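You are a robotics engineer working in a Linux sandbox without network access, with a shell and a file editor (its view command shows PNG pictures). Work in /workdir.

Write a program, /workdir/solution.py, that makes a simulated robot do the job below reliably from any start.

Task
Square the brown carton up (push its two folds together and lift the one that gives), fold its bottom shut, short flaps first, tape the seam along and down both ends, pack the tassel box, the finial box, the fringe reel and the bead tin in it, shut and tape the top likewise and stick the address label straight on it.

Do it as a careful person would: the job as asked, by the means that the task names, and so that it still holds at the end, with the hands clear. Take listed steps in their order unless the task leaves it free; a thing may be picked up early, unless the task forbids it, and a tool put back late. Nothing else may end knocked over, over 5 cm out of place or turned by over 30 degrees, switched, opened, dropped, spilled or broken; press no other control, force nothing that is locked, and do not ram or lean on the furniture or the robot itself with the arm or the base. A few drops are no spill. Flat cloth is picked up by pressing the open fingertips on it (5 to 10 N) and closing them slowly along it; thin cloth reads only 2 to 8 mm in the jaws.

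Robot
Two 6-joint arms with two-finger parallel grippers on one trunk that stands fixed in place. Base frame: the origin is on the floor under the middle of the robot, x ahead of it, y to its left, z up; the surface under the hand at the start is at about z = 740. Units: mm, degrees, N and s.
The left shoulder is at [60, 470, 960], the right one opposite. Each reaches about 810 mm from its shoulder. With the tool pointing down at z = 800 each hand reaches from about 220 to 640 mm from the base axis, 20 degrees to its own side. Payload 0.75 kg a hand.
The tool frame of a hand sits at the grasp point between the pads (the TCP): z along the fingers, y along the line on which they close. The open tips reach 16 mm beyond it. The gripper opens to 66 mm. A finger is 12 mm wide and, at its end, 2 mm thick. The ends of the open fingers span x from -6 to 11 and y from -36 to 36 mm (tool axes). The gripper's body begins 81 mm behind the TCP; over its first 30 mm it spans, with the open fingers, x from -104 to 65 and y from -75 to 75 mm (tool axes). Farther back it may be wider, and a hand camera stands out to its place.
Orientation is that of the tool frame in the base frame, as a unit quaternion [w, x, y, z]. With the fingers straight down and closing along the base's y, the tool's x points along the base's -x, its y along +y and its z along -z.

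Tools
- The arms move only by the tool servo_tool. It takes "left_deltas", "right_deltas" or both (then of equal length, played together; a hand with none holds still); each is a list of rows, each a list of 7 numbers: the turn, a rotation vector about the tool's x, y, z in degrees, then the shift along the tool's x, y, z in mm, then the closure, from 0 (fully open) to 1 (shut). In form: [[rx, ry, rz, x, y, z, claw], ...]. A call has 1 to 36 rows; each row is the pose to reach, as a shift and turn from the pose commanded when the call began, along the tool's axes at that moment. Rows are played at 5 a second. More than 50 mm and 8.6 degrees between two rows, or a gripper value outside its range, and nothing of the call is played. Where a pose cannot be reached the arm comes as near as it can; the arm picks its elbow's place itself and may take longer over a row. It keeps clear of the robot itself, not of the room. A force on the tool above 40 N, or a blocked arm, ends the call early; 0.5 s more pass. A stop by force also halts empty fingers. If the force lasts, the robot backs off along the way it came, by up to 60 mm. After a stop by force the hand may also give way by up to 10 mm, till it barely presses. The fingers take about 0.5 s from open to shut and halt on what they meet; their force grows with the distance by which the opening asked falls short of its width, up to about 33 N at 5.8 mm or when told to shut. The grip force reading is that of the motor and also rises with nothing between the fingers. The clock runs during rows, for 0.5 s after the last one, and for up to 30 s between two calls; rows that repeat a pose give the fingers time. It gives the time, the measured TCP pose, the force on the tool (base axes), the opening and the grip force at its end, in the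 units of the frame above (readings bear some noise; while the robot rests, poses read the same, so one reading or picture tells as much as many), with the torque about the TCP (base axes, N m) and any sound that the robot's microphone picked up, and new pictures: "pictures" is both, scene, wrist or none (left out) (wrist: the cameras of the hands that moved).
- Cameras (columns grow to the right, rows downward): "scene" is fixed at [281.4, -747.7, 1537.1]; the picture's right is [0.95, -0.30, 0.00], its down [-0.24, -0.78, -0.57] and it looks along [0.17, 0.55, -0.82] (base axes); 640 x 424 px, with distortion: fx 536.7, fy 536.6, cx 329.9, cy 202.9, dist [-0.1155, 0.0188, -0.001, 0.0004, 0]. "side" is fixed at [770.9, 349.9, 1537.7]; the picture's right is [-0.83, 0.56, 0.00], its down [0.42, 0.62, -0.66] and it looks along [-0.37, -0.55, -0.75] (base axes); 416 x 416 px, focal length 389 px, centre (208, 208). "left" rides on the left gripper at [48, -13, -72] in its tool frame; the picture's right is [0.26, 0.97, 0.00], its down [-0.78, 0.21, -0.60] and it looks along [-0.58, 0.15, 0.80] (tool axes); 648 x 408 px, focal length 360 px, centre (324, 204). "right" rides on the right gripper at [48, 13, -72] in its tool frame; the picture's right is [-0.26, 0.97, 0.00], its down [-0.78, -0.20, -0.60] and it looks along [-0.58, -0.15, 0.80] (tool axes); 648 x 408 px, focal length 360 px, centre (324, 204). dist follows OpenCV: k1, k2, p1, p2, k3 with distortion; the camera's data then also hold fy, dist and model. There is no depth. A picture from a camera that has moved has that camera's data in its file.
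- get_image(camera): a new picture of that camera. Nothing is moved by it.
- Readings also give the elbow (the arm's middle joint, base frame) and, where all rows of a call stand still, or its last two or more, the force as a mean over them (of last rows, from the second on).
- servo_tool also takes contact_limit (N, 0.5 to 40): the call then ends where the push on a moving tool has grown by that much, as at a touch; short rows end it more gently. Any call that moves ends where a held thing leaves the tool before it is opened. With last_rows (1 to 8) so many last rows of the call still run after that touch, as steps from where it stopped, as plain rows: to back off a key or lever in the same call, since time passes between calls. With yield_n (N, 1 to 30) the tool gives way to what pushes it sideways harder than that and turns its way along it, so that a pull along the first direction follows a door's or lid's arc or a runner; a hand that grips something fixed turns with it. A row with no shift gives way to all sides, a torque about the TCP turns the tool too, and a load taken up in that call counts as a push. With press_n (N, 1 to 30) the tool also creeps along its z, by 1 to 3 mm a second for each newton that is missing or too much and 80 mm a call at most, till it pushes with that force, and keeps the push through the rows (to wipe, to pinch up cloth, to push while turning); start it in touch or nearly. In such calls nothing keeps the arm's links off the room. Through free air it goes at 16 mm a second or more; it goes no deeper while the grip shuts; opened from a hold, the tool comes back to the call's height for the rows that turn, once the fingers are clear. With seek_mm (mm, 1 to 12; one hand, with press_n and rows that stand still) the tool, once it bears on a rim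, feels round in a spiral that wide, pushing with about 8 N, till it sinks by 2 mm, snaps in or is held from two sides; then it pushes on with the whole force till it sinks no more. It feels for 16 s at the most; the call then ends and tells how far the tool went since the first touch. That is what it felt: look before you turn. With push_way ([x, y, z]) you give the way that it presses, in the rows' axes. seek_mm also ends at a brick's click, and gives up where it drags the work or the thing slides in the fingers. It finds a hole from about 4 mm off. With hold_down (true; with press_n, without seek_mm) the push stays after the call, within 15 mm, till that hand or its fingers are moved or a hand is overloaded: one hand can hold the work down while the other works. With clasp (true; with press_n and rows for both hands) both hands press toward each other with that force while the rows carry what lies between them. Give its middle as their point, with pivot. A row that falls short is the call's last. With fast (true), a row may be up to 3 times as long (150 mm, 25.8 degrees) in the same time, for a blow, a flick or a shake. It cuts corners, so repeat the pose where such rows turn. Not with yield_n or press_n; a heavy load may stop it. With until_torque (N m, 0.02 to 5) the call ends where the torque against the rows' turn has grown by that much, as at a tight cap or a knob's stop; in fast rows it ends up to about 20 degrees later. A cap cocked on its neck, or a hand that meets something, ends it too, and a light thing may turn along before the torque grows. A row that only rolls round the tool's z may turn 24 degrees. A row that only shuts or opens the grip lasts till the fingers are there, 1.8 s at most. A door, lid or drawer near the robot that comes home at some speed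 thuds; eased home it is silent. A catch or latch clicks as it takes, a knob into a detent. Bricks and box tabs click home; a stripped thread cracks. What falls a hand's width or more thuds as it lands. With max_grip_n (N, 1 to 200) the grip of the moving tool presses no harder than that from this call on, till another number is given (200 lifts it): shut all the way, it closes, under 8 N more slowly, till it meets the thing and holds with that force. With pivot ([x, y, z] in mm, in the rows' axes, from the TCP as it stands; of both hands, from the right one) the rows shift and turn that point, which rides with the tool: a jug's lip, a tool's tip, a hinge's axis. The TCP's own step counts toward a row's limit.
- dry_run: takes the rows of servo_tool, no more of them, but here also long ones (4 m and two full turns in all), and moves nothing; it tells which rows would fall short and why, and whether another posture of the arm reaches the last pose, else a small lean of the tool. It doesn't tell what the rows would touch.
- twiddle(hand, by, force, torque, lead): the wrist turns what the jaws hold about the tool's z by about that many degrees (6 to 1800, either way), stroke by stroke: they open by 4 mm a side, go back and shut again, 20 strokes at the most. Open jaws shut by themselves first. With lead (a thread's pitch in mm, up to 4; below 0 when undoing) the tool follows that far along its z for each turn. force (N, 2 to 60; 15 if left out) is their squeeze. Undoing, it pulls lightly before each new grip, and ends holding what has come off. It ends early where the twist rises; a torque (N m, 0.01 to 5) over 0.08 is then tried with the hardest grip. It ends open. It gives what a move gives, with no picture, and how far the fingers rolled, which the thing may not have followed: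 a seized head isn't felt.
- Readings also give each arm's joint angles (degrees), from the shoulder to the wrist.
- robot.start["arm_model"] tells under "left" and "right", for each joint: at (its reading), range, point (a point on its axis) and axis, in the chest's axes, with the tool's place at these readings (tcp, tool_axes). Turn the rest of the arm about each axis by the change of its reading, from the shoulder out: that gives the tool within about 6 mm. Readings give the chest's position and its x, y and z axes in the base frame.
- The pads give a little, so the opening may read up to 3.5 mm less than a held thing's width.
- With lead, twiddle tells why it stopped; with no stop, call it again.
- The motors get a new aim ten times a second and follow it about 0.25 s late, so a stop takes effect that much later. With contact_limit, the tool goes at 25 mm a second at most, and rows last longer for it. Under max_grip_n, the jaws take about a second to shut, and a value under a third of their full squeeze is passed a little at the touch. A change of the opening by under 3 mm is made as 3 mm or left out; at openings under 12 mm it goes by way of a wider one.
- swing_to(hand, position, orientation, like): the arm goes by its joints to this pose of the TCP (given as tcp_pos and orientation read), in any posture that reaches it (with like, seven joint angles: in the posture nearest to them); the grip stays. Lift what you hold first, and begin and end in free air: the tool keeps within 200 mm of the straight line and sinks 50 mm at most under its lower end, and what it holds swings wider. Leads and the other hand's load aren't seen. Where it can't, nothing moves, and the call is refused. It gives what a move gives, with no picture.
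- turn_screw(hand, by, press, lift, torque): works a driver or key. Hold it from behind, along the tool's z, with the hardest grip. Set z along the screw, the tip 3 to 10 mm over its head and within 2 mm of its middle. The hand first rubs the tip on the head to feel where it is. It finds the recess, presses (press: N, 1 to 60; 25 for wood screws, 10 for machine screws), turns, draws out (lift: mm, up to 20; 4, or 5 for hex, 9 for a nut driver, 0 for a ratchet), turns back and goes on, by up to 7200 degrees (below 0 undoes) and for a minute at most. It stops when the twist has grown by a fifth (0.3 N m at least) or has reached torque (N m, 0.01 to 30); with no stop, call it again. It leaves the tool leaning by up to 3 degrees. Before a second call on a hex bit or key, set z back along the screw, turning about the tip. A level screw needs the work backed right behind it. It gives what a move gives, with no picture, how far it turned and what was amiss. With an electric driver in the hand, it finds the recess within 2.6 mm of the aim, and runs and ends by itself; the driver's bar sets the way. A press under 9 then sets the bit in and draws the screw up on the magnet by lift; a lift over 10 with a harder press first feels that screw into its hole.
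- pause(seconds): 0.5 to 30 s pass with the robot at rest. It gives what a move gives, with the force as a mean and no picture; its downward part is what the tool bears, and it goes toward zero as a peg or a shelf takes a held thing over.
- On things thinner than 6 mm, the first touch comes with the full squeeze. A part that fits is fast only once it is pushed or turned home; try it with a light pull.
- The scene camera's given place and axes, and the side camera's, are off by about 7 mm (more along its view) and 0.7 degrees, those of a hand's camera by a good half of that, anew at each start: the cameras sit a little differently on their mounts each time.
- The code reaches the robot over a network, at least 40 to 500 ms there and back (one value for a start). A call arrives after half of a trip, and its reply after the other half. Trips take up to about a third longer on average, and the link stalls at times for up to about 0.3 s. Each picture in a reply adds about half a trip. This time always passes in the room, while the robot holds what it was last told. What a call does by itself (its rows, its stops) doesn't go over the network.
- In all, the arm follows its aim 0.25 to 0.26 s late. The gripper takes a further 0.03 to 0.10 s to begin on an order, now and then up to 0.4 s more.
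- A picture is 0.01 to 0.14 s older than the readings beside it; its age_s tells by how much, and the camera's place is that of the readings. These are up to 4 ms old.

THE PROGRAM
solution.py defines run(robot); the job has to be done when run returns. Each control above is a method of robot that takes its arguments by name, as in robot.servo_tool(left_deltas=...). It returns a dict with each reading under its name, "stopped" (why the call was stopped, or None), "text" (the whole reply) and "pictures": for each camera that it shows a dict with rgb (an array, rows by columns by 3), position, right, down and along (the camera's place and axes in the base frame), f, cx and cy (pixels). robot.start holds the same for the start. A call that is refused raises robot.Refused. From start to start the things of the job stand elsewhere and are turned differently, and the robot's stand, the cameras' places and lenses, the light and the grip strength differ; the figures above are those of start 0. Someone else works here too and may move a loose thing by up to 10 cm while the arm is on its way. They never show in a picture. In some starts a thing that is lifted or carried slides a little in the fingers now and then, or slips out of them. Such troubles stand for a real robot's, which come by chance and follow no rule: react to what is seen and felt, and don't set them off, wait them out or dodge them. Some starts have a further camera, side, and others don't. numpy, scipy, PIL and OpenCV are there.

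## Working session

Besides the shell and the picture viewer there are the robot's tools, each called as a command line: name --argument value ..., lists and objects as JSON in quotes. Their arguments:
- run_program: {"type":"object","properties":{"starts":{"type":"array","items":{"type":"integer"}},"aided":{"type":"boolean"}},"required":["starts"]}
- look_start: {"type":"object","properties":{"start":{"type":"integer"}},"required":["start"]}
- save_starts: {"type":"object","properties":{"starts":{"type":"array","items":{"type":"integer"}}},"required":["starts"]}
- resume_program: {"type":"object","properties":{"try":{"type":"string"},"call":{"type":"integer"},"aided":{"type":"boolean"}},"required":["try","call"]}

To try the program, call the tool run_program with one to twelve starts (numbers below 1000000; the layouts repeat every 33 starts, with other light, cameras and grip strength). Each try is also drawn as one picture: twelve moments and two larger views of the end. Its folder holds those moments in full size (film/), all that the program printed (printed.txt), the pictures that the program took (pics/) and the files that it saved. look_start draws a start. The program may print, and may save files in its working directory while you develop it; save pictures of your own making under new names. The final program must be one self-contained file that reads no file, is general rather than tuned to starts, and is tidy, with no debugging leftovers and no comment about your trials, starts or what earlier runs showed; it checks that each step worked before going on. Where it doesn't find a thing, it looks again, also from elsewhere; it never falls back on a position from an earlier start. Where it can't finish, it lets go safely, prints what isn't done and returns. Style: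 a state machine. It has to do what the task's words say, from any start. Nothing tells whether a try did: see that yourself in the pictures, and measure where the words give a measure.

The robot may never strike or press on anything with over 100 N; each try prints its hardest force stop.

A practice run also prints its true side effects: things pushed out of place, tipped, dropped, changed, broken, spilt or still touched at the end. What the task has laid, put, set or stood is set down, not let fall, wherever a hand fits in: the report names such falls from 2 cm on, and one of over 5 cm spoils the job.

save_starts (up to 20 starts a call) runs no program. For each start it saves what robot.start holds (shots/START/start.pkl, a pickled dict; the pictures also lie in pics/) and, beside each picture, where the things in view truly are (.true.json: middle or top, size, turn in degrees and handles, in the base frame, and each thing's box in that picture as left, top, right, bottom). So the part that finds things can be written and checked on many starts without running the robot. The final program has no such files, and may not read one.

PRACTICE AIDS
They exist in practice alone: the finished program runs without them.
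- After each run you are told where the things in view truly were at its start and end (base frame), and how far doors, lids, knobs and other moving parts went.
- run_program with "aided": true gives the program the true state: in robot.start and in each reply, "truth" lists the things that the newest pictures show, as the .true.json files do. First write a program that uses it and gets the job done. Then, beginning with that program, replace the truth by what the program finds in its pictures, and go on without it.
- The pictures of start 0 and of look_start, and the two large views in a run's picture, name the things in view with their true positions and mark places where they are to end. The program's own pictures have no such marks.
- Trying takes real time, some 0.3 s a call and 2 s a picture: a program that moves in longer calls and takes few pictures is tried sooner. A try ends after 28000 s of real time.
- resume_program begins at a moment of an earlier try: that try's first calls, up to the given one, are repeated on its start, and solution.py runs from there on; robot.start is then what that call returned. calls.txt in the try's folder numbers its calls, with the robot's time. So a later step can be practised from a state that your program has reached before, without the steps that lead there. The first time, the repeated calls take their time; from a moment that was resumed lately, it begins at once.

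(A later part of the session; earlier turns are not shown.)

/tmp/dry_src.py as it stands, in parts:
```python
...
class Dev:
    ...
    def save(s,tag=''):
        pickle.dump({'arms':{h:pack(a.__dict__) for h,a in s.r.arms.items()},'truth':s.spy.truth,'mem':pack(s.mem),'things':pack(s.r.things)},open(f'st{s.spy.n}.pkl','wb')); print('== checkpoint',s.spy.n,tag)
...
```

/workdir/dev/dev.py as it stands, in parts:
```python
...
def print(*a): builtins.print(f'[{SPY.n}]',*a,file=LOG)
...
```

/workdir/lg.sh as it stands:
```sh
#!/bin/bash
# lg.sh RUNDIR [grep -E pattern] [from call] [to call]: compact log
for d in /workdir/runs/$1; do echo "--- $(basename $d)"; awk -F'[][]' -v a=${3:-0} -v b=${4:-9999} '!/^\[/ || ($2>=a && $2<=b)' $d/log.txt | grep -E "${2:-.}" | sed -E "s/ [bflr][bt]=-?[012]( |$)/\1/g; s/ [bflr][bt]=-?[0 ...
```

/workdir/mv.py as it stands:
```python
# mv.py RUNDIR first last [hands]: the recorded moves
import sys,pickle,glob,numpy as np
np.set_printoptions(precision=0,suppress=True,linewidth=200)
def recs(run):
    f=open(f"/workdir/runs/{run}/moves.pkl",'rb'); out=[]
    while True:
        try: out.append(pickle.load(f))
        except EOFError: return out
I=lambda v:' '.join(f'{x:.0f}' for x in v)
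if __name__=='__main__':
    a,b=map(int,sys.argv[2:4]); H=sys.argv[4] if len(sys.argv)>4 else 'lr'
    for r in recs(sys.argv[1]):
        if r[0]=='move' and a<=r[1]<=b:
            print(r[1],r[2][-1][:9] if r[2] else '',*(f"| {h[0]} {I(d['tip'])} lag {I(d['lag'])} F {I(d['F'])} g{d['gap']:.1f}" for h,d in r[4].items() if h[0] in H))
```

```bash
cd /workdir && cat src/20_arms.py
```

```text
# ---------------------------------------------------------------- arms

UPPER_ARM = vec(60, 0, 300)
FOREARM = 300.0
HAND_LENGTH = 199.7
TIP = 16.0
OPENING = 66.0
JOINT_LOW = vec(-175, -104, 11.3, -175, -105, -175)
JOINT_HIGH = vec(175, 70, 178, 175, 126, 175)
STRAIGHT = 10.0  # degrees of wrist bend, under which its two rolls cannot be told apart
GIVE = vec(0.67, 0.162, 0.165, 0.9, 0.62, 2.6)  # degrees that a joint yields to one N m
DRAG = vec(0.22, 0.55, 0.40, 0.11, 0.07, 0.27)  # degrees that it trails by its friction
HAND_BALLS = np.array([(0, 0, -180, 42), (0, 0, -140, 42), (-45, 0, -108, 36), (-78, 0, -108, 36), (44, 0, -84, 34),
                       *((0, y, -96, 26) for y in (-58, -20, 20, 58))])  # x, y, z, radius
FINGER_BALLS = np.array([(0, 1, 10, 7), (0, 4, -10, 10), (0, 7, -35, 15), (0, 10, -62, 19)])
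MARGIN = 30.0  # kept from everything on the way through free air


class Way:
    """A waypoint of one hand; what is left out stays, except the push, which ends."""

    def __init__(self, pose=None, gap=None, push=(0, 0, 0)):
        self.pose, self.gap, self.push = pose, gap, vec(*push)


def tip_at(point, axes):
    """The TCP pose that has the fingertips at a point."""
    return Pose(vec(*point) - TIP * axes[:, 2], axes)


def finely(poses):
    """A path of poses, in steps short enough to follow the wrist by."""
    steps = poses[:1]
    for start, end in zip(poses, poses[1:]):
        count = int(np.max(np.divide(start.apart(end), (40, 8)))) + 1
        steps += [start.blend(end, (i + 1) / count) for i in range(count)]
    return steps


class Arm:
    """One arm: its kinematics, the errors of its readings and what it was last told."""

    def __init__(self, name):
        self.name = name
        self.side = 1 if name == "right" else -1
        self.shoulder = vec(60, -470 * self.side, 960)
        self.errors = np.zeros(15)  # joint zeros, base shift, camera shift, camera turn
        self.read = self.sent = self.goal = None
        self.gap = self.gap_goal = OPENING
        self.force = np.zeros(3)
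        self.push = np.zeros(3)
        self.trail = np.zeros(6)
        self.empty()

    def empty(self):
        self.held = 0.0  # the width of what the fingers hold
        self.load = (0.0, np.zeros(3))  # weight in N and its place in the tool's axes
        self.point = vec(0, 0, TIP)  # where the hand, or what it holds, pushes
        self.carried = np.zeros((0, 4))  # balls round what it holds

    def chain(self, q):
        """Joint axes, points on them and the TCP pose of the ideal arm."""
        s = self.side
        base = rot_z(s * q[0])
        elbow = self.shoulder + base @ rot_y(q[1]) @ UPPER_ARM
        fore = base @ rot_y(q[1] + q[2])
        wrist = elbow + FOREARM * fore[:, 2]
        rolled = fore @ rot_z(s * q[3])
        tool = rolled @ rot_y(q[4]) @ rot_z(s * q[5])
        axes = np.array([s * UP, base[:, 1], base[:, 1], s * fore[:, 2], rolled[:, 1], s * tool[:, 2]])
        points = np.array([self.shoulder, self.shoulder, elbow, wrist, wrist, wrist])
        return axes, points, Pose(wrist + HAND_LENGTH * tool[:, 2], tool)

    def forward(self, q):
        return self.chain(q)[2]

    def inverse(self, pose, near=None):
        """Joint angles of the ideal arm; beyond its reach, those of the stretched arm."""
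        s = self.side
        w = pose.p - HAND_LENGTH * pose.R[:, 2] - self.shoulder
        upper = np.linalg.norm(UPPER_ARM)
        kink = np.degrees(np.arctan2(UPPER_ARM[0], UPPER_ARM[2]))
        c = (w @ w - upper ** 2 - FOREARM ** 2) / (2 * upper * FOREARM)
        bend = np.arccos(np.clip(c, -1, 1))
        lift = np.arctan2(np.hypot(w[0], w[1]), w[2])
        lift -= np.arctan2(FOREARM * np.sin(bend), upper + FOREARM * np.cos(bend))
        yaw, q2, q3 = azimuth(w), np.degrees(lift) - kink, np.degrees(bend) + kink
        m = (rot_z(yaw) @ rot_y(q2 + q3)).T @ pose.R
        q4, q6 = azimuth(m[:, 2]), azimuth((-m[2, 0], m[2, 1]))
        q5 = np.degrees(np.arccos(np.clip(m[2, 2], -1, 1)))
        both = [vec(s * yaw, q2, q3, s * q4, q5, s * q6),
                vec(s * yaw, q2, q3, s * wrap(q4 + 180), -q5, s * wrap(q6 + 180))]
        if near is None:
            return min(both, key=lambda q: abs(q[3]))
        for q in both:
            q[[3, 5]] = near[[3, 5]] + wrap(q[[3, 5]] - near[[3, 5]])
        return min(both, key=lambda q: np.abs(q - near).sum())

    def true_pose(self, q, errors=None):
        errors = self.errors if errors is None else errors
        return self.forward(q + errors[:6]).shifted(errors[6:9])

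    def joints_for(self, pose, near=None):
        """The joint readings at which the tool truly has this pose."""
        zeros = self.errors[:6]
        return self.inverse(pose.shifted(-self.errors[6:9]), None if near is None else near + zeros) - zeros

    def room(self, q):
        """Degrees left to the nearest joint limit; not over 0 if the arm is stretched out."""
        return min((q + self.errors[:6] - JOINT_LOW).min(), (q - JOINT_LOW).min(), (JOINT_HIGH - q).min())

    def postures(self, poses):
        """For each way of holding the wrist, the joint angles along a path of poses."""
        plain = self.joints_for(poses[0])
        flipped = plain * vec(1, 1, 1, 1, -1, 1) + vec(0, 0, 0, 180, 0, 180)
        flipped[[3, 5]] = wrap(flipped[[3, 5]])
        tracks = []
        for q in (plain, flipped):
            track = []
            for pose in poses:
                q = self.joints_for(pose, q)
                track.append(q)
            tracks.append(np.array(track))
        return tracks

    def track_room(self, track):
        """Degrees left to the limits along a track; a wrist that rolls fast counts as a limit."""
        jerk = np.abs(np.diff(track[:, 3], prepend=track[0, 3])).max()
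        return min(min(self.room(q) for q in track), 60 - jerk)

    def best_track(self, poses):
        """The roomier posture; of two with room enough, the nearer."""
        return max(self.postures(poses), key=lambda t: min(self.track_room(t), 20) - np.abs(t[0] - self.goal).max() / 100)

    def hover(self, q, height):
        """Joint angles that have the fingertips higher up, with the wrist held as it is."""
        def miss(bends):
            tip = self.true_pose(np.r_[q[0], bends, q[3:]])((0, 0, TIP)) - target
            return [tip[2], tip @ heading(self.side * q[0]) / 2, (bends[1] - q[2]) / 10]

        if height <= 0:
            return q
        target = self.true_pose(q)((0, 0, TIP)) + height * UP
        return np.r_[q[0], least_squares(miss, q[1:3], bounds=((-100, min(25, q[2] - 1)), (90, 180))).x, q[3:]]

    def balls(self, q):
        """Middles and radii of balls that cover the forearm, the hand and what it holds."""
        _, points, tool = self.chain(q + self.errors[:6])
        finger = FINGER_BALLS + vec(0, self.gap_goal / 2, 0, 0)
        hand = np.vstack([HAND_BALLS, finger, finger * vec(1, -1, 1, 1), self.carried])
        middles = np.vstack([np.linspace(points[2], points[3], 7), tool(hand[:, :3])]) + self.errors[6:9]
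        return middles, np.r_[np.full(7, 38), hand[:, 3]]

    @property
    def pose(self):
        return self.true_pose(self.read)

    @property
    def aimed(self):
        return self.true_pose(self.goal)

    @property
    def busy(self):
        return self.held > 0 or self.push.any()

    @property
    def lag(self):
        """How far the point at which the hand pushes lies from where it was sent."""
        return self.pose(self.point) - self.aimed(self.point)

    def command_for(self, q, trail, push):
        """The pose to ask for, so that the soft joints come to q and press with the push."""
        axes, points, tool = self.chain(q)
        shoulder, elbow, wrist = points[1:4]
        loads = [(1, -7.85 * UP, shoulder + 0.65 * (elbow - shoulder)),
                 (2, -3.14 * UP, elbow + 0.35 * (wrist - elbow)),
                 (3, -3.92 * UP, elbow + 0.85 * (wrist - elbow)),
                 (4, -1.08 * UP, wrist + 45 * tool.R[:, 2]),
                 (5, -5.40 * UP, wrist + tool.R @ vec(-12, 0, 105)),
                 (5, -self.load[0] * UP, tool(self.load[1])),
                 (5, -push, tool(self.point))]
        torque = np.zeros(6)
        for last, force, place in loads:
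            torque[:last + 1] += np.sum(np.cross(place - points, force) * axes, axis=1)[:last + 1] / 1000
        return self.forward(q - GIVE * torque + DRAG * trail)


class Robot:
    """Moves the hands along true poses in the base frame."""

    def __init__(self, link):
        self.link = link
        self.arms = {name: Arm(name) for name in HANDS}
        self.left, self.right = self.arms["left"], self.arms["right"]
        self.things = {"table": Solid(Pose(TABLE * UP), block((500, 0, -100), (4000, 4000, 200))),
                       "platform": Solid(Pose(TABLE * UP), block((0, 0, 43), (372, 1400, 100))),
                       "leaflet": Solid(Pose((610, -230, TABLE), rot_y(38)), block((100, 0, 150), (200, 500, 300)))}
        self.note(link.start)
        for arm in self.arms.values():
            arm.goal = arm.read

    def other(self, arm):
        return self.right if arm is self.left else self.left

    def note(self, reply):
        for name, arm in self.arms.items():
            if name + "_tcp_pos" in reply:
                arm.read = np.delete(vec(*reply[name + "_joint angles"]), 2)
                arm.gap, arm.force = reply[name + "_finger_gap"], vec(*reply[name + "_ft_force"])
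        return reply

    def swing(self, arm, q):
        """Goes by the joints through free air; also settles what the commanded pose is."""
        pose = arm.command_for(q, np.zeros(6), np.zeros(3))
        try:
            reply = self.link.swing_to(hand=arm.name, position=pose.p.tolist(), orientation=to_quaternion(pose.R),
                                       like=np.insert(q, 2, 0).tolist())
        except self.link.Refused as why:
            raise Trouble(f"the {arm.name} arm cannot swing: {why}")
        self.note(reply)
        arm.sent, arm.goal, arm.trail, arm.push = pose, q, np.zeros(6), np.zeros(3)
        if reply["stopped"]:
            self.halted()
            raise Trouble(reply["stopped"])

    def halted(self):
        """A stop leaves both hands commanded to stay where they are."""
        for arm in self.arms.values():
            arm.goal, arm.trail, arm.push = arm.read, np.zeros(6), np.zeros(3)
            arm.sent = arm.command_for(arm.read, arm.trail, arm.push)

    def plan(self, legs, speed, spin):
        """Rows of (joints, gap, push) for each hand that the legs name."""
        arms = [arm for arm in self.arms.values() if any(arm.name in leg for leg in legs)]
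        now = {arm.name: (arm.goal, arm.gap_goal, arm.push) for arm in arms}
        rows = []
        for leg in legs:
            count, ends = leg.get("rows", 1), {}
            for arm in arms:
                q, gap, push = now[arm.name]
                way = leg.get(arm.name, Way(push=push))
                start = arm.true_pose(q)
                target = start if way.pose is None else way.pose
                by_joints = not isinstance(target, Pose)
                if by_joints:
                    track = [arm.true_pose(q + t * (target - q)) for t in np.linspace(0, 1, 9)]
                    shift, angle = 8 * np.max([a.apart(b) for a, b in zip(track, track[1:])], axis=0)
                else:
                    shift, angle = start.apart(target)
                count = max(count, 5 * shift / leg.get("speed", speed), 5 * angle / leg.get("spin", spin))
                ends[arm.name] = (start, target, by_joints, gap if way.gap is None else way.gap, way.push)
            count = int(np.ceil(count - 1e-6))
            begin = dict(now)
            for t in np.arange(1, count + 1) / count:
                for arm in arms:
                    start, target, by_joints, gap, push = ends[arm.name]
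                    q0, gap0, push0 = begin[arm.name]
                    if by_joints:
                        q = q0 + t * (target - q0)
                    else:
                        q = arm.joints_for(start.blend(target, t, arm.point), now[arm.name][0])
                    if (q < JOINT_LOW - 4).any() or (q > JOINT_HIGH + 2).any():
                        raise Trouble(f"the {arm.name} arm cannot reach {np.round(arm.true_pose(q).p)}")
                    now[arm.name] = (q, gap0 + t * (gap - gap0), push0 + t * (push - push0))
                rows.append(dict(now))
        return arms, rows

    def commands(self, arms, rows):
        """The poses and gaps to ask for, in steps that one row of the servo can take."""
        steps, before = [], {arm.name: (arm.sent, arm.gap_goal) for arm in arms}
        for row in rows:
            after = {}
            for arm in arms:
                q, gap, push = row[arm.name]
                arm.trail = np.clip(arm.trail + (q - arm.goal) / (0.5 * DRAG), -1, 1)
                arm.goal, arm.gap_goal, arm.push = q, gap, push
                after[arm.name] = (arm.command_for(q, arm.trail, push), gap)
            shift, angle = np.max([before[name][0].apart(after[name][0]) for name in after], axis=0)
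            count = int(max(shift / 48, angle / 8.3)) + 1
            steps += [{name: (before[name][0].blend(pose, (i + 1) / count), gap) for name, (pose, gap) in after.items()}
                      for i in range(count)]
            before = after
        return steps

    def move(self, *legs, speed=200.0, spin=37.0, **options):
        """Plays legs of the form {hand: Way}; a Way holds a pose or joint angles."""
        arms, rows = self.plan(legs, speed, spin)
        steps = self.commands(arms, rows)
        for first in range(0, len(steps), 36):
            deltas = {}
            for arm in arms:
                origin = arm.sent.inverse()
                deltas[arm.name + "_deltas"] = lines = []
                for arm.sent, gap in (step[arm.name] for step in steps[first:first + 36]):
                    delta = origin @ arm.sent
                    lines.append([*rotvec_of(delta.R).tolist(), *delta.p.tolist(),
                                  float(np.clip(1 - gap / OPENING, 0, 1))])
            reply = self.note(self.link.servo_tool(**deltas, **options))
            if reply["stopped"]:
                self.halted()
                for arm in arms:
                    arm.gap_goal = OPENING * (1 - deltas[arm.name + "_deltas"][-1][-1])
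            for arm in arms:
                if arm.gap < arm.held - 13:
                    arm.empty()
                    raise Slip(f"the {arm.name} hand has lost what it held")
            if reply["stopped"]:
                raise Trouble(reply["stopped"])

    def clearance(self, arm, q, other_q=None, leave_out=()):
        """The least gap from an arm to the things in the room and to the other arm, if its joints are given."""
        middles, radii = arm.balls(q)
        gaps = [solid.distance(middles) for name, solid in self.things.items() if name not in leave_out]
        if other_q is not None:
            theirs, their_radii = self.other(arm).balls(other_q)
            gaps.append((np.linalg.norm(middles[:, None] - theirs, axis=2) - their_radii).min(1))
        return (np.min(gaps, axis=0) - radii).min()

    def shortfall(self, routes):
        """By how much routes that are played together come too near to anything, except about their ends."""
        tracks = {name: np.vstack([np.linspace(a, b, 8 + 24 * (i == 2)) for i, (a, b) in enumerate(zip(route, route[1:]))])
                  for name, route in routes.items()}
        worst = 0.0
        for name, track in tracks.items():
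            arm, other = self.arms[name], HANDS[name == "left"]
            others = tracks.get(other, [self.arms[other].goal] * len(track))
            gaps = vec(*(self.clearance(arm, q, other_q) for q, other_q in zip(track, others)))
            places = np.array([arm.forward(q).p for q in track])
            needed = [np.interp(np.linalg.norm(places - places[end], axis=1), (130, 230), (min(gaps[end] - 5, MARGIN), MARGIN))
                      for end in (0, -1)]
            worst = max(worst, (np.minimum(*needed) - gaps).max())
        return worst

    def route(self, arm, end):
        """Joint angles on a way up, across and down that is no higher than need be."""
        routes = []
        for level in (TABLE, 830, 900, 980, 1060, 1140, 1220):
            rise, fall = (level - arm.true_pose(q)((0, 0, TIP))[2] for q in (arm.goal, end))
            route = [arm.goal, arm.hover(arm.goal, rise / 2), arm.hover(arm.goal, rise),
                     arm.hover(end, fall), arm.hover(end, fall / 2), end]
            routes.append((self.shortfall({arm.name: route}), route))
            if routes[-1][0] == 0:
                break
        return min(routes, key=lambda pair: pair[0])[1]

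    def travel(self, **paths):
        """Takes each hand through free air to the start of its path, in a posture that suits the whole path."""
        self.reach({name: Way(self.arms[name].best_track(finely([way.pose for way in path]))[0], path[0].gap)
                    for name, path in paths.items()})

    def reach(self, leg):
        """Goes to joint angles; the servo cannot pass a straight wrist, so that bit is swung."""
        routes = {name: self.route(self.arms[name], way.pose) for name, way in leg.items()}
        if len(routes) > 1 and self.shortfall(routes) > 5:
            for name in sorted(routes, key=lambda name: self.shortfall({name: routes[name]})):
                self.reach({name: leg[name]})
            return
        if self.shortfall(routes) > MARGIN - 5:
            raise Trouble(f"no free way for the {' and '.join(routes)} hand")
        legs = [{name: Way(route[i], leg[name].gap if i > 2 else None) for name, route in routes.items()
                 if i == 5 or (route[i] != route[i - 1]).any()} for i in range(1, 6)]
        before, beyond = {}, {}
        for name, (_, _, start, end, _, _) in routes.items():
            if start[4] * end[4] < 0 or min(abs(start[4]), abs(end[4])) < STRAIGHT - 1:
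                span = end[4] - start[4] or 1e-3
                first, last = np.clip(sorted((bend - start[4]) / span for bend in (-STRAIGHT, STRAIGHT)), 0, 1)
                beyond[name] = start + last * (end - start)
                before[name] = Way(start + first * (end - start), leg[name].gap)
        if beyond:
            self.move(*filter(None, legs[:2]), {**legs[2], **before})
            for name, q in beyond.items():
                self.swing(self.arms[name], q)
            legs = legs[2:]
        self.move(*filter(None, legs))

    def go(self, arm, *ways, **options):
        self.move(*({arm.name: way if isinstance(way, Way) else Way(way)} for way in ways), **options)

    def set_gap(self, arm, gap, rows=3, **options):
        self.move({arm.name: Way(gap=gap, push=arm.push)}, {"rows": rows}, **options)
```

```bash
cd /workdir && ./lg.sh 063_start19 '.' 100 150; for s in 0 1 9 20; do ./lg.sh 063_start$s 'tape gun|tape_share|calibrated' | cut -c1-220 | grep -v calibr | uniq -f1; done; ls runs/063_start19/film; sed -n 115,141p runs/063_start19/calls.txt | cut -c1-100 | head -0
```

```text
--- 063_start19
103 see carton 386.2 -153.5 133.3 91.9 -0.3 90. -0.2 90. off -3.5 1.9 0.7
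113 after fold_long_flaps: bottom 387 -177 133 bb=90 bt=-3 fb=90 lb=91 lw=92 rb=90
113 == tape bottom t=238
115 see carton 393.7 -164. 133.9 86.7 90.2 90. 88.2 90. off 0.3 4.6 0.3
115 is_shut True
115 see carton NOT FOUND off None bottom 387 -177 133 bb=90 bt=-3 fb=90 ft=6 lb=91 lw=92 rb=90
115 VISION FAIL carton 387.4 -176.7 133. 90. 90.3 90.7 90.3 90.7
119 see tape gun 448.3 -524.8 4.5 off 6.3 -1.9 -0.1 
138 after tape_seam: bottom 392 -174 133 bb=53 fb=53 lb=91 lw=92 rb=89
138 == put_gun_back bottom t=303
144 == check_tape bottom t=322
148 see carton 394.2 -165.2 134.7 87.3 51.1 90. 51.6 90. off -3.5 0.7 1.1
148 is_shut False
148 see carton 394.2 -165.2 134.7 87.3 51.1 90. 51.7 90. off -3.5 0.7 1.1
148 == fold_long bottom t=332
--- 063_start0
183 see tape gun 460.3 -628.1 5. off 2. 1.3 -0.2 
212 tape_share 1.0
232 tape_share 0.13793103448275862
--- 063_start1
25 see tape gun 567.3 -475.6 4. off 0.6 -1. -0.1 
185 see tape gun 568.9 -474.4 4. off 2.3 0.2 -0.1 
214 tape_share 0.9655172413793104
233 see tape gun 568.5 -469.9 14.7 off 2.9 0.7 -0.4 
236 see tape gun 568.1 -470. 14.8 off 2.5 0.6 -0.3 
265 tape_share 1.0
285 tape_share 0.13793103448275862
396 see tape gun 564.7 -469. 15.3 off 3. -0.4 0.2 
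399 see tape gun 564.7 -468.9 15.3 off 3.1 -0.3 0.2 
427 tape_share 1.0
--- 063_start9
197 see tape gun 543. -689.9 20.6 off -2. -1.5 0.7 
226 tape_share 1.0
246 tape_share 0.1724137931034483
--- 063_start20
133 see tape gun 411.7 -491.6 27. off 4.1 -0. -0.9 
162 see tape gun 415.2 -542.5 16.3 off 4.6 0.1 -0.6 
165 see tape gun 415.1 -542.6 16.1 off 4.5 -0.1 -0.8 
203 see tape gun 414.1 -490.2 27.4 off 4.4 0.4 -0.5 
231 tape_share 0.8275862068965517
239 see tape gun 413.9 -494.9 26.5 off 4.2 -0.4 -1.4 
268 tape_share 1.0
288 tape_share 0.0
288 tape_share 0.10344827586206896
00_0s.png
01_69s.png
02_109s.png
03_157s.png
04_231s.png
05_303s.png
06_421s.png
07_518s.png
08_606s.png
09_741s.png
10_816s.png
11_901s.png
```

View /workdir/runs/063_start19/film.png

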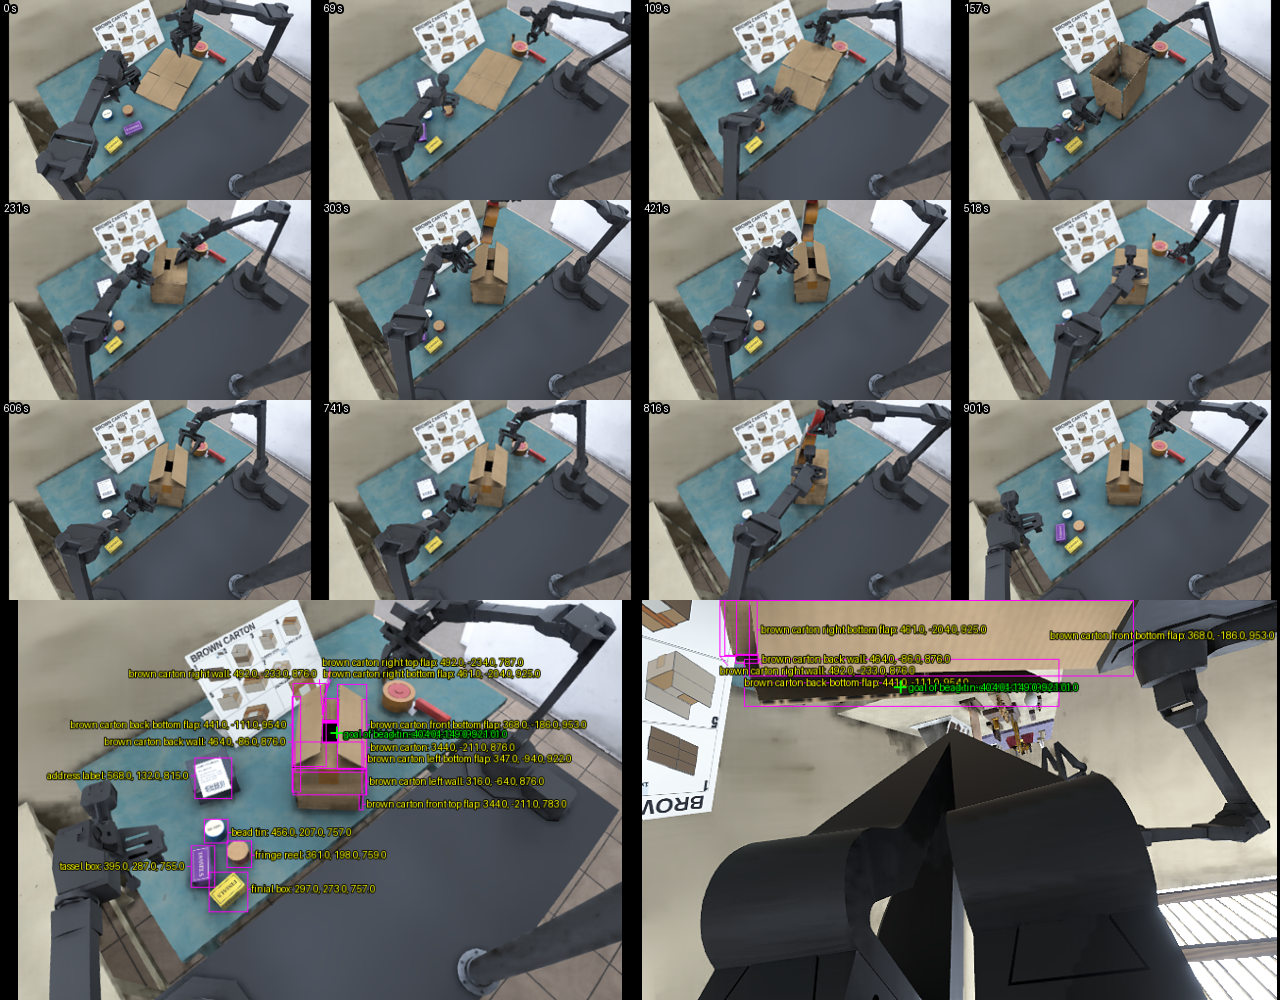

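```bash
cd /workdir && python3 -c "
from PIL import Image
a=Image.open('runs/063_start19/film/10_816s.png'); print(a.size)
b=Image.open('runs/063_start19/film/05_303s.png')
w,h=a.size
im=Image.new('RGB',(1200,600)); im.paste(a.crop((int(w*.35),0,int(w*.35)+h*6//10,h*6//10)).resize((600,600),Image.LANCZOS),(0,0)); im.paste(b.crop((int(w*.35),0,int(w*.35)+h*6//10,h*6//10)).resize((600,600),Image.LANCZOS),(600,0)); im.save('v/a.png')"; grep -n -E '^(33[89]|34[0-9]|35[0-6])' runs/063_start19/calls.txt | cut -c1-80; python3 mv.py 063_start19 339 356 r
```

```text
(640, 400)
338:338 788.1 s get_image
339:339 789.7 s servo_tool
340:340 791.7 s servo_tool
341:341 794.9 s servo_tool
342:342 801.0 s servo_tool
343:343 802.7 s servo_tool
344:344 805.1 s servo_tool
345:345 806.3 s servo_tool
346:346 808.7 s servo_tool
347:347 811.1 s servo_tool
348:348 816.1 s servo_tool
349:349 819.1 s servo_tool
350:350 824.7 s servo_tool
351:351 827.2 s servo_tool
352:352 829.6 s servo_tool
353:353 830.7 s servo_tool
354:354 832.1 s servo_tool
355:355 837.5 s servo_tool
356:356 837.6 s get_image
339 take_gun | r 412 -554 757 lag -2 -5 -1 F -5 -1 6 g66.0
340 take_gun | r 413 -553 756 lag -0 -4 -2 F -4 0 6 g22.0
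341 take_gun | r 415 -550 1007 lag 1 -1 -1 F 9 -1 -4 g21.8
342 tape_seam | r 595 -339 1178 lag 1 -0 -1 F -14 -0 -11 g21.8
343 tape_seam | r 613 -358 991 lag -1 -1 -3 F 1 1 -1 g21.8
344 tape_seam | r 608 -351 997 lag -2 2 -1 F -11 -1 -5 g22.4
345 tape_seam | r 619 -359 1008 lag -0 2 -2 F -13 -1 -6 g22.4
346 tape_seam | r 600 -346 1049 lag 2 -3 -4 F 16 -3 -4 g22.2
347 tape_seam | r 494 -236 1134 lag 2 -1 -4 F 12 4 0 g21.8
348 tape_seam | r 411 -158 1132 lag 2 2 5 F 6 3 5 g21.8
349 tape_seam | r 410 -157 1131 lag 1 2 4 F 6 4 4 g21.8
350 tape_seam | r 320 -59 1129 lag 34 -24 4 F 3 -16 -4 g23.3
351 tape_seam | r 180 72 1014 lag 1 1 -1 F 4 -14 -3 g21.8
352 tape_seam | r 189 63 1010 lag 3 -3 -2 F -4 10 -8 g21.8
353 tape_seam | r 195 55 1000 lag 2 -5 2 F -6 18 -6 g22.0
354 tape_seam | r 202 49 994 lag 4 -5 1 F -6 17 -7 g22.0
355 tape_seam | r 429 -177 1256 lag 2 -3 -3 F -9 -5 -14 g22.0
```

View /workdir/v/a.png

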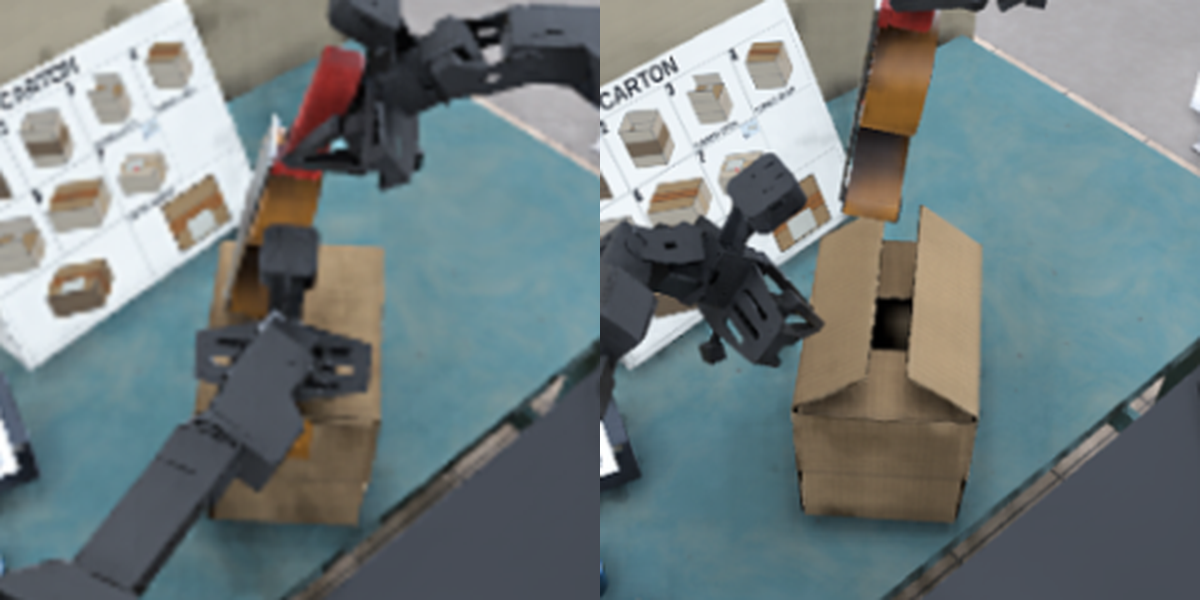

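```bash
cd /workdir && ls runs/063_start19/pics | tail -12; python3 -c "
from PIL import Image
import glob
f=[sorted(glob.glob('runs/063_start19/pics/%03d_*.png'%n)) for n in (338,)]
print(f)
" ; cat src/35_things.py; sed -n 1,200p src/39_scene.py
```

```text
399_scene.json
399_scene.png
400_side.json
400_side.png
409_left.json
409_left.png
410_right.json
410_right.png
420_scene.json
420_scene.png
421_side.json
421_side.png
[[]]
# ---------------------------------------------------------------- the things of the job
# The carton's frame: origin amid the walls, x to the left wall, y to the back wall, z to the top.
# Any other thing's frame: origin amid its foot, x along its length, z up.

LENGTH, WIDTH, CARD, FLAP, SLOT = 240.0, 170.0, 3.5, 85.0, 3.0  # inside measures; the card's thickness
LONG_HINGE, SHORT_HINGE = 51.0, 47.0  # from the walls' middle
STANDING = {"bottom": 876.0, "top": 792.5}  # the height of the walls' middle with that end up
FLAT = 2.0  # degrees between the walls of the flat carton
FLAT_LENGTH = LENGTH + WIDTH
GOODS = {"tassel box": (90, 48, 30), "finial box": (75, 45, 35), "fringe reel": (54, 54, 38), "bead tin": (54, 54, 34)}
LABEL = (114.5, 76.5, 75.0)  # the third is its height on the feeder; its x runs from the free end onto the feeder


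def carton_parts(carton, wall=90.0, top=(0, 0, 0, 0), bottom=(0, 0, 0, 0)):
    """Walls and flaps, going round from the front over the left; a flap's angle is 0 in line with its wall."""
    parts = []
    for i, way in enumerate((0, 180 - wall, 180, -wall)):
        length, depth, hinge = (WIDTH, LENGTH, SHORT_HINGE) if i % 2 else (LENGTH, WIDTH, LONG_HINGE)
        inward = heading((180 - wall, 180, -wall, 0)[i])
        side = carton @ Pose(-depth / 2 * inward, rot_z(way)) @ Pose((0, -CARD / 2, 0))
        parts.append(side(block((0, 0, 0), (length, CARD, 2 * hinge))))
        for sign, angle in ((1, top[i]), (-1, bottom[i])):
            flap = side @ Pose((0, 0, sign * hinge), rot_x(-sign * angle))
            parts.append(flap(block((0, 0, sign * FLAP / 2), (length - 2 * SLOT, CARD, FLAP))))
    return parts


def pose_of(stance):
    """A stance is x, y, z, yaw and the roll about the carton's length."""
    return Pose(stance[:3], rot_z(stance[3]) @ rot_x(stance[4]))


def stance_of(up, x, y, yaw, wall=90.0):
    """That of the carton with an end up, or its side: then x, y is the middle of the front wall, which lies on the table."""
    if up in STANDING:
        return vec(x, y, STANDING[up], yaw, 180 * (up == "bottom"))
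    c, s = cos_sin(wall)
    return vec(*on_table(x, y, yaw)((-c * WIDTH / 2, 0, CARD + s * WIDTH / 2)), yaw, 90)


def lying_look(wall, spread, bottom=0):
    def shape(x, y, yaw, wall):
        return carton_parts(pose_of(stance_of("side", x, y, yaw, wall)), wall, bottom=[bottom] * 4)

    c, s = cos_sin(wall)
    marks = [block((-c * WIDTH / 2, -bottom / 2, 5), (LENGTH + c * WIDTH, 268 - bottom, 10 + s * WIDTH))]
    return Look(shape, marks, "tan", range(45, 136, 3), [(wall, spread)], up="side")


def standing_look(end, short, far, near, wall=90):
    """The carton with that end up, and its short flaps and each long one there at about these angles."""
    def shape(x, y, yaw, wall, *flaps):
        return carton_parts(Pose((x, y, STANDING[end]), rot_z(yaw)), wall, flaps, [90 * (end == "top")] * 4)

    marks = [block((0, 0, STANDING[end] - TABLE), (LENGTH, WIDTH, 1))]
    return Look(shape, marks, "tan", range(70, 161, 6), [(wall, 6), (far, 6), (short, 4), (near, 6), (short, 4)], up=end)


def sheet_look(height):
    """The label alone, level at a height."""
    sheet = LABEL_SHEET + (height - TABLE) * UP
    return Look(rigid(sheet), [sheet], "white", range(0, 180, 5), ground="not white")


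def good_look(name, tint):
    length, width, height = size = GOODS[name]
    part = (block if length > width else drum)((0, 0, height / 2), size)
    if tint == "white":
        part = drum((0, 0, height), (length - 2, width - 2, 0.1))
    return Look(rigid(part), [part], tint, range(0, 180, 10 if length > width else 180))


GUN_HANDLE = np.vstack([block((-91.3, -17, 29), size) for size in ((122.5, 22, 26), (122.5, 16, 32))])
GUN_PARTS = (drum((35.5, 10.5, 29), (108, 108, 49)), GUN_HANDLE, drum((140.5, -49.5, 29), (23.5, 23.5, 52)),
             block((-10, -4, 2), (76, 62, 4)), block((102, -22, 27), (70, 56, 54)))
LABEL_SHEET = block((0, 0, 0), (*LABEL[:2], 0.1))
FEEDER_PARTS = (LABEL_SHEET + LABEL[2] * UP, block((26, 0, LABEL[2] / 2), (118, 120, LABEL[2] - 1)))
LOOKS = {"carton": lying_look(FLAT, 0.3),
         "label": Look(rigid(*FEEDER_PARTS), FEEDER_PARTS[:1], "white", range(-85, 91, 5), ground="not white", loose=1),
         "tape gun": Look(rigid(*GUN_PARTS), [drum((35.5, 10.5, 29), (72, 72, 50)), GUN_HANDLE], "red", range(-90, 91, 5), loose=2),
         "tassel box": good_look("tassel box", "purple"), "fringe reel": good_look("fringe reel", "tan"),
         "finial box": good_look("finial box", "pale"), "bead tin": good_look("bead tin", "white")}
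class Scene:
    """The things as they were last seen; the robot keeps clear of them."""

    def __init__(self, robot):
        self.robot, self.things = robot, {}

    def __getitem__(self, name):
        return self.things[name]

    def note(self, name, thing):
        self.things[name] = thing
        self.robot.things[name] = Solid(thing.place, *map(thing.place.inverse(), thing.parts()))

    def forget(self, name):
        self.things.pop(name, None)
        self.robot.things.pop(name, None)

    def others(self, name):
        return [thing for other, thing in self.things.items() if other != name]

    def see(self, name, shots, looks=None):
        """Seeks a thing in these pictures, first where it should be; tells whether it is there."""
        expected = self[name].values[:3] if name in self.things else None
        thing = locate(shots, looks or [LOOKS[name]], self.others(name), expected)
        if thing:
            self.note(name, thing)
        return thing is not None

    def search(self, name, looks=None):
        """Looks down on where a thing was last seen, then on one spot of the table after another; gives the pictures."""
        hands = HANDS[::-1] if name == "tape gun" else HANDS
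        spots = [(hand, spot) for hand in hands for spot in LOOKOUTS[hand]]
        if name in self.things:
            spots.insert(0, (hands[0], self[name].values[:2]))
        for hand, spot in spots:
            arm = self.robot.arms[hand]
            if not arm.busy:
                shots = look_from(self.robot, **{hand: overview(self.robot, arm, spot)})
                if self.see(name, shots, looks):
                    return shots
        raise Trouble(f"the {name} is nowhere to be seen")

    def confirm(self, names):
        """Looks whether these things still lie where they were seen, and seeks those that do not."""
        robot, shots = self.robot, []
        for name in names:
            if name in self.things and not any(shot.shows(self[name].place.p) for shot in shots):
                stand_by(robot, robot.right)
                shots += look_from(robot, left=overview(robot, robot.left, self[name].place.p))
            if not (shots and self.see(name, shots)):
                self.search(name)

    def approach(self, name, go_near):
        """Gives a thing's place once a last look shows it where `go_near`, which gives the hand it used, has gone."""
        if name not in self.things:
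            self.search(name)
        for _ in range(5):
            before = self[name].place
            if not self.see(name, [snap(self.robot, go_near(before))]):
                self.search(name)
            elif before.apart(self[name].place)[0] < 10 and abs(wrap(before.yaw - self[name].place.yaw, 180)) < 10:
                return self[name].place
        raise Trouble(f"the {name} does not keep still")
```

```bash
cd /workdir && cat src/30_seeing.py
```

```text
# ---------------------------------------------------------------- seeing
# A thing is a set of convex parts. It is first spotted by its colour; then its outline is fitted to the pictures.

FINGERS_IN_VIEW = (((0, 78), (212, 78), (240, 115), (232, 155), (105, 408), (0, 408)),
                   ((408, 185), (425, 146), (458, 143), (648, 232), (648, 408), (428, 408)))  # open; left camera
TINTS = {"table": ((110, 205), (0.06, 0.52), 0.08), "tan": ((17, 47), (0.2, 0.6), 0.25),
         "purple": ((235, 320), (0.12, 1), 0.12), "yellow": ((45, 75), (0.15, 1), 0.2),
         "red": ((335, 14), (0.25, 1), 0.2)}  # hue, saturation, least value
ERROR_SPREAD = vec(1.5, 0.6, 0.6, 3, 1.2, 1.5, 5, 5, 3, 3, 3, 3, 0.3, 0.3, 0.3)
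CELL = 2.5  # of the map of the table
MAP = np.stack(np.meshgrid(np.arange(130, 830, CELL), np.arange(-880, 520, CELL), 0.0), -1)[:, :, 0]


def covered(size, parts, margin=0):
    """The mask that convex sets of pixels cover."""
    mask = np.zeros(size, np.uint8)
    for pixels in parts:
        cv2.fillConvexPoly(mask, cv2.convexHull(np.round(np.clip(pixels, -9e3, 9e3) * 8).astype(np.int32)), 1, shift=3)
    return cv2.dilate(mask, np.ones((2 * margin + 1,) * 2, np.uint8)) > 0


def sample(image, pixels, order=0, outside=0):
    return map_coordinates(image, [pixels[..., 1], pixels[..., 0]], order=order, cval=outside)


class Shot:
    """A picture of a hand's camera."""

    def __init__(self, arm, picture, other_balls):
        self.arm, self.joints = arm, arm.read
        axes = np.column_stack([picture[name] for name in ("right", "down", "along")])
        self.mount = arm.forward(arm.read).inverse() @ Pose(picture["position"], axes)
        self.focal, self.centre = picture["f"], vec(picture["cx"], picture["cy"]) - 0.5
        self.rgb = cv2.GaussianBlur(np.float32(picture["rgb"]) / 255, (0, 0), 0.7)
        self.hsv = cv2.cvtColor(self.rgb, cv2.COLOR_RGB2HSV)
        self.size = self.rgb.shape[:2]
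        fingers = covered(self.size, [vec(*corners) for corners in FINGERS_IN_VIEW])[:, ::-arm.side]
        self.free = ~fingers & ~self.cover([block(middle, [1.8 * radius] * 3) for middle, radius in zip(*other_balls)], 6)

    def camera(self):
        errors = self.arm.errors
        return self.arm.true_pose(self.joints) @ Pose(self.mount.p + errors[9:12], turn(errors[12:]) @ self.mount.R)

    def depth(self, points):
        return self.camera().inverse()(points)[..., 2]

    def project(self, points, camera=None):
        local = (camera or self.camera()).inverse()(points)
        return self.focal * local[..., :2] / np.maximum(local[..., 2:], 20) + self.centre

    def cover(self, parts, margin=0):
        camera = self.camera()
        ahead = [part for part in parts if camera.inverse()(part)[:, 2].max() > 30]
        return covered(self.size, [self.project(part, camera) for part in ahead], margin)

    def shows(self, point):
        return self.depth(point) > 30 and sample(self.free, self.project(block(point, (90, 90, 0)))).all()

    def colours(self, pixels):
        return np.stack([sample(self.rgb[..., channel], pixels, 1) for channel in range(3)], -1)

    def tinted(self, tint):
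        hue, saturation, value = np.moveaxis(self.hsv, 2, 0)
        if tint == "white":
            table = np.median(np.append(value[self.tinted("table")], 0.6))
            return (value > 0.45 + 0.55 * table) & (saturation < 0.25)
        if tint == "not white":
            return ~self.tinted("white")
        if tint == "pale":  # glare bleaches yellow
            return self.tinted("white") | self.tinted("yellow")
        (low, high), (weakest, strongest), darkest = TINTS[tint]
        return ((hue - low) % 360 <= (high - low) % 360) & (saturation >= weakest) & (saturation <= strongest) & (value >= darkest)

    def beside(self, things):
        """Where the picture is free of the robot and of these things."""
        return self.free & ~self.cover([part for thing in things for part in thing.parts()], 3)


class Look:
    """How a kind of thing shows.

    Its shape gives convex parts for x, y, yaw and `more` values, each a usual value and its spread; the last `loose`
    parts are too rough to be fitted. It is spotted by marks of a tint on a ground, at one of its yaws.
    `up` tells which side of it is up.
    """

    def __init__(self, shape, marks, tint, yaws, more=(), ground="table", loose=0, up=None):
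        self.shape, self.marks, self.tint, self.yaws = shape, marks, tint, yaws
        self.more, self.ground, self.loose, self.up = np.reshape(more, (-1, 2)), ground, loose, up


class Thing:
    """A thing of some look at some place."""

    def __init__(self, look, x, y, yaw):
        self.look = look
        self.guess = vec(x, y, yaw, *look.more[:, 0])
        self.spread = vec(100, 100, 30 if len(look.yaws) > 1 else 0.01, *look.more[:, 1])
        self.values = self.guess.copy()

    def parts(self):
        return self.look.shape(*self.values)

    @property
    def place(self):
        return on_table(*self.values[:3])


def on_table(x, y, yaw):
    return Pose((x, y, TABLE), rot_z(yaw))


def rigid(*parts):
    """The shape of a thing whose parts are given round the middle of its foot."""
    return lambda x, y, yaw: [on_table(x, y, yaw)(part) for part in parts]


def tint_maps(shots, height, tints, others):
    """For the cells of the map at a height: whether any picture shows them, and the share in which they have each tint."""
    counts, *votes = np.zeros((1 + len(tints), *MAP.shape[:2]), np.float32)
    for shot in shots:
        pixels = shot.project(MAP + height * UP)
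        seen = sample(shot.beside(others), pixels) & (shot.depth(MAP + height * UP) > 30)
        counts += seen
        for tint, vote in zip(tints, votes):
            vote += seen & sample(shot.tinted(tint), pixels)
    return [np.minimum(counts, 1), *(vote / np.maximum(counts, 1) for vote in votes)]


def spot(shots, look, others=(), count=3):
    """The things of a look where its marks fit the pictures best, each with a score of up to 1."""
    def mean(image, mask):
        return cv2.filter2D(image, -1, mask / mask.sum(), borderType=cv2.BORDER_CONSTANT)

    height = TABLE + np.mean([mark[:, 2].max() for mark in look.marks])
    seen, own, ground = tint_maps(shots, height, (look.tint, look.ground), others)
    half = int(max(np.linalg.norm(mark[:, :2], axis=1).max() for mark in look.marks) / CELL) + 9
    scores = []
    for yaw in look.yaws:
        outline = [(mark @ rot_z(yaw).T)[:, :2] / CELL + half for mark in look.marks]
        inside, near, far = (covered((2 * half + 1,) * 2, outline, margin) for margin in (0, 2, 7))
        scores.append(mean(own, inside) * mean(ground - own, far & ~near) / np.maximum(mean(seen, far & ~near), 0.5))
    best, found = np.max(scores, axis=0), []
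    for _ in range(count):
        _, score, _, (column, row) = cv2.minMaxLoc(best)
        yaw = look.yaws[np.argmax([image[row, column] for image in scores])]
        found.append((score, Thing(look, *MAP[row, column, :2], yaw)))
        cv2.circle(best, (column, row), 14, 0, -1)
    return found


class Sighting:
    """Where a picture shows the outline of a thing, sought within a reach in pixels of where it should be."""

    def __init__(self, shot, thing, reach, others=()):
        self.shot, self.thing = shot, thing
        parts = thing.parts()
        corners = np.vstack(parts)
        pixels, depths = shot.project(corners), shot.depth(corners)
        ends, shares, first = [np.zeros((0, 2), int)], [np.zeros(0)], 0
        for part in parts[:len(parts) - thing.look.loose]:
            hull = first + cv2.convexHull(np.float32(pixels[first:first + len(part)]), returnPoints=False).ravel()
            first += len(part)
            for a, b in zip(hull, np.roll(hull, -1)):
                length = np.linalg.norm(pixels[b] - pixels[a])
                if min(depths[[a, b]]) > 50 and length > 3:
                    count = max(int(length / 8), 1)
                    ends.append(np.tile((a, b), (count, 1)))
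                    shares.append((np.arange(count) + 0.5) / count)
        self.ends, self.shares = np.vstack(ends), np.concatenate(shares)
        along = pixels[self.ends[:, 1]] - pixels[self.ends[:, 0]]
        self.normals = along[:, ::-1] * (1, -1) / np.linalg.norm(along, axis=1, keepdims=True)
        self.found = shot.project(self.points(corners))
        free, own = shot.beside(others), shot.cover(parts[:1] if thing.look.tint == "white" else parts)
        self.keep(np.all([sample(free & ~own, self.found + step * self.normals) for step in (2.5, 5)], axis=0))
        self.search(reach, free)

    def keep(self, which):
        self.ends, self.shares, self.normals, self.found = (
            field[which] for field in (self.ends, self.shares, self.normals, self.found))

    def search(self, reach, free):
        """Moves each point to the nearest step from the thing to its ground, and there to the colour between them.

        A point at an edge before some other background neither counts for the thing nor against it.
        """
        shot = self.shot
        ground = shot.tinted("not white" if self.thing.look.tint == "white" else self.thing.look.ground)
        steps = np.arange(-reach - 3, reach + 4)
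        lines = self.found[:, None] + (steps[:, None] + 0.5) * self.normals[:, None]
        outside, inside = (sliding_window_view(sample(mask & free, lines), 7, axis=1) for mask in (ground, ~ground))
        edges = inside[..., :3].all(2) & outside[..., 3:].all(2)
        nearest = np.argmin(np.abs(steps[3:-3]) + 1e3 * ~edges, axis=1)
        within, beyond = (shot.colours(self.found + step * self.normals) for step in (-3, 3))
        plain = np.linalg.norm(within - beyond, axis=1) < 0.12 * np.linalg.norm(within, axis=1)
        self.sought = np.sum(edges.any(1) | plain | outside[:, reach].any(1))
        self.found = self.found + steps[3:-3][nearest, None] * self.normals
        self.keep(edges.any(1))
        fine = np.arange(-3, 3.1, 0.5)
        for _ in range(2):
            lines = self.found[:, None] + fine[:, None] * self.normals[:, None]
            colours = shot.colours(lines)
            step = colours[:, 0] - colours[:, -1]
            share = ((colours - colours[:, -1:]) * step[:, None]).sum(2) / ((step ** 2).sum(1, keepdims=True) + 1e-6)
            self.found = self.found + (np.clip(share, 0, 1).sum(1, keepdims=True) - len(fine) / 2) / 2 * self.normals

    def points(self, corners):
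        shares = self.shares[:, None]
        return (1 - shares) * corners[self.ends[:, 0]] + shares * corners[self.ends[:, 1]]

    def misses(self, camera=None, corners=None):
        """By how many pixels the thing's outline lies outside what the picture shows."""
        points = self.points(np.vstack(self.thing.parts()) if corners is None else corners)
        return ((self.shot.project(points, camera) - self.found) * self.normals).sum(1)


def nudged(values, compute):
    """What is computed with each of the values made a hundredth greater in turn."""
    results = []
    for i in range(len(values)):
        values[i] += 0.01
        results.append(compute())
        values[i] -= 0.01
    return results


def adjust(sightings, scale, arms=()):
    """Moves the things, and the errors of these arms, till the outlines fit; misses beyond the scale count little."""
    sightings = [sighting for sighting in sightings if len(sighting.found)]
    unknowns = {arm: (arm.errors, np.zeros(len(ERROR_SPREAD)), ERROR_SPREAD) for arm in arms}
    unknowns.update({s.thing: (s.thing.values, s.thing.guess, s.thing.spread) for s in sightings})
    if not sightings:
        return
    bounds = np.cumsum([0, *(len(values) for values, _, _ in unknowns.values())])
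    columns = {owner: np.arange(low, high) for owner, low, high in zip(unknowns, bounds, bounds[1:])}
    for _ in range(3):
        values, guess, spread = (np.concatenate(field) for field in zip(*unknowns.values()))
        matrix, slope = np.diag(spread ** -2.0), (values - guess) / spread ** 2
        shapes = {thing: [np.vstack(parts) for parts in (thing.parts(), *nudged(thing.values, thing.parts))]
                  for thing in {s.thing for s in sightings}}
        cameras = {shot: [shot.camera(), *(nudged(shot.arm.errors, shot.camera) if shot.arm in arms else ())]
                   for shot in {s.shot for s in sightings}}
        for s in sightings:
            (camera, *other_cameras), (corners, *other_corners) = cameras[s.shot], shapes[s.thing]
            misses = s.misses(camera, corners)
            changes = 100 * (np.array([*(s.misses(camera, other) for other in other_corners),
                                       *(s.misses(other, corners) for other in other_cameras)]) - misses)
            which = np.r_[columns[s.thing], columns.get(s.shot.arm, np.zeros(0, int))]
            weighted = changes / (1 + (misses / scale) ** 2) / max(scale, 1.5) ** 2
            matrix[np.ix_(which, which)] += weighted @ changes.T
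            slope[which] += weighted @ misses
        step = np.linalg.solve(matrix, slope)
        for owner, (values, _, _) in unknowns.items():
            values -= step[columns[owner]]


def fit(shots, things, reaches=(24, 12, 6, 4), arms=(), others=()):
    """Fits things to pictures, coarse to fine; gives the last sightings."""
    for reach in reaches:
        sightings = [Sighting(shot, thing, reach, [other for other in (*things, *others) if other is not thing])
                     for shot in shots for thing in things]
        adjust(sightings, reach / 4, arms)
    return sightings


def agreement(sightings):
    """The number of outline points that lie where the pictures show an edge, and their share."""
    near = sum(int((np.abs(sighting.misses()) < 2).sum()) for sighting in sightings)
    return near, near / max(sum(sighting.sought for sighting in sightings), 1)


def locate(shots, looks, others=(), expected=None):
    """The thing of one of these looks that the pictures show, or None; it is first sought where it is expected."""
    def worth(thing):
        near, share = agreement(fit(shots, [thing], (30, 15, 8, 4), others=others))
        return share * min(near / 20, 1)

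    hoped = [] if expected is None else [Thing(look, *expected) for look in looks]
    rated = [(worth(thing), thing) for thing in hoped]
    if not any(fitting > 0.6 for fitting, _ in rated):
        spotted = [(worth(thing), score, thing) for look in looks for score, thing in spot(shots, look, others) if score > 0.12]
        rated = [(fitting * score, thing) for fitting, score, thing in spotted if fitting > 0.55]
    return max(rated, key=lambda pair: pair[0], default=(0, None))[1]


def view(arm, eye, target, roll=0.0):
    """The hand's pose that has its camera at the eye, with the target between and above the fingertips."""
    along, right = unit((-0.58, -0.15 * arm.side, 0.8)), unit((-0.26 * arm.side, 0.97, 0))
    mount = Pose((48, 13 * arm.side, -72), axes_zy(along, np.cross(along, right)))
    sight = vec(*target) - vec(*eye)
    outward = heading(azimuth(vec(*target) - arm.shoulder) + roll)
    return Pose(eye, axes_zy(sight, outward + UP)) @ Pose((0, 0, 0), rot_x(-10)) @ mount.inverse()
```

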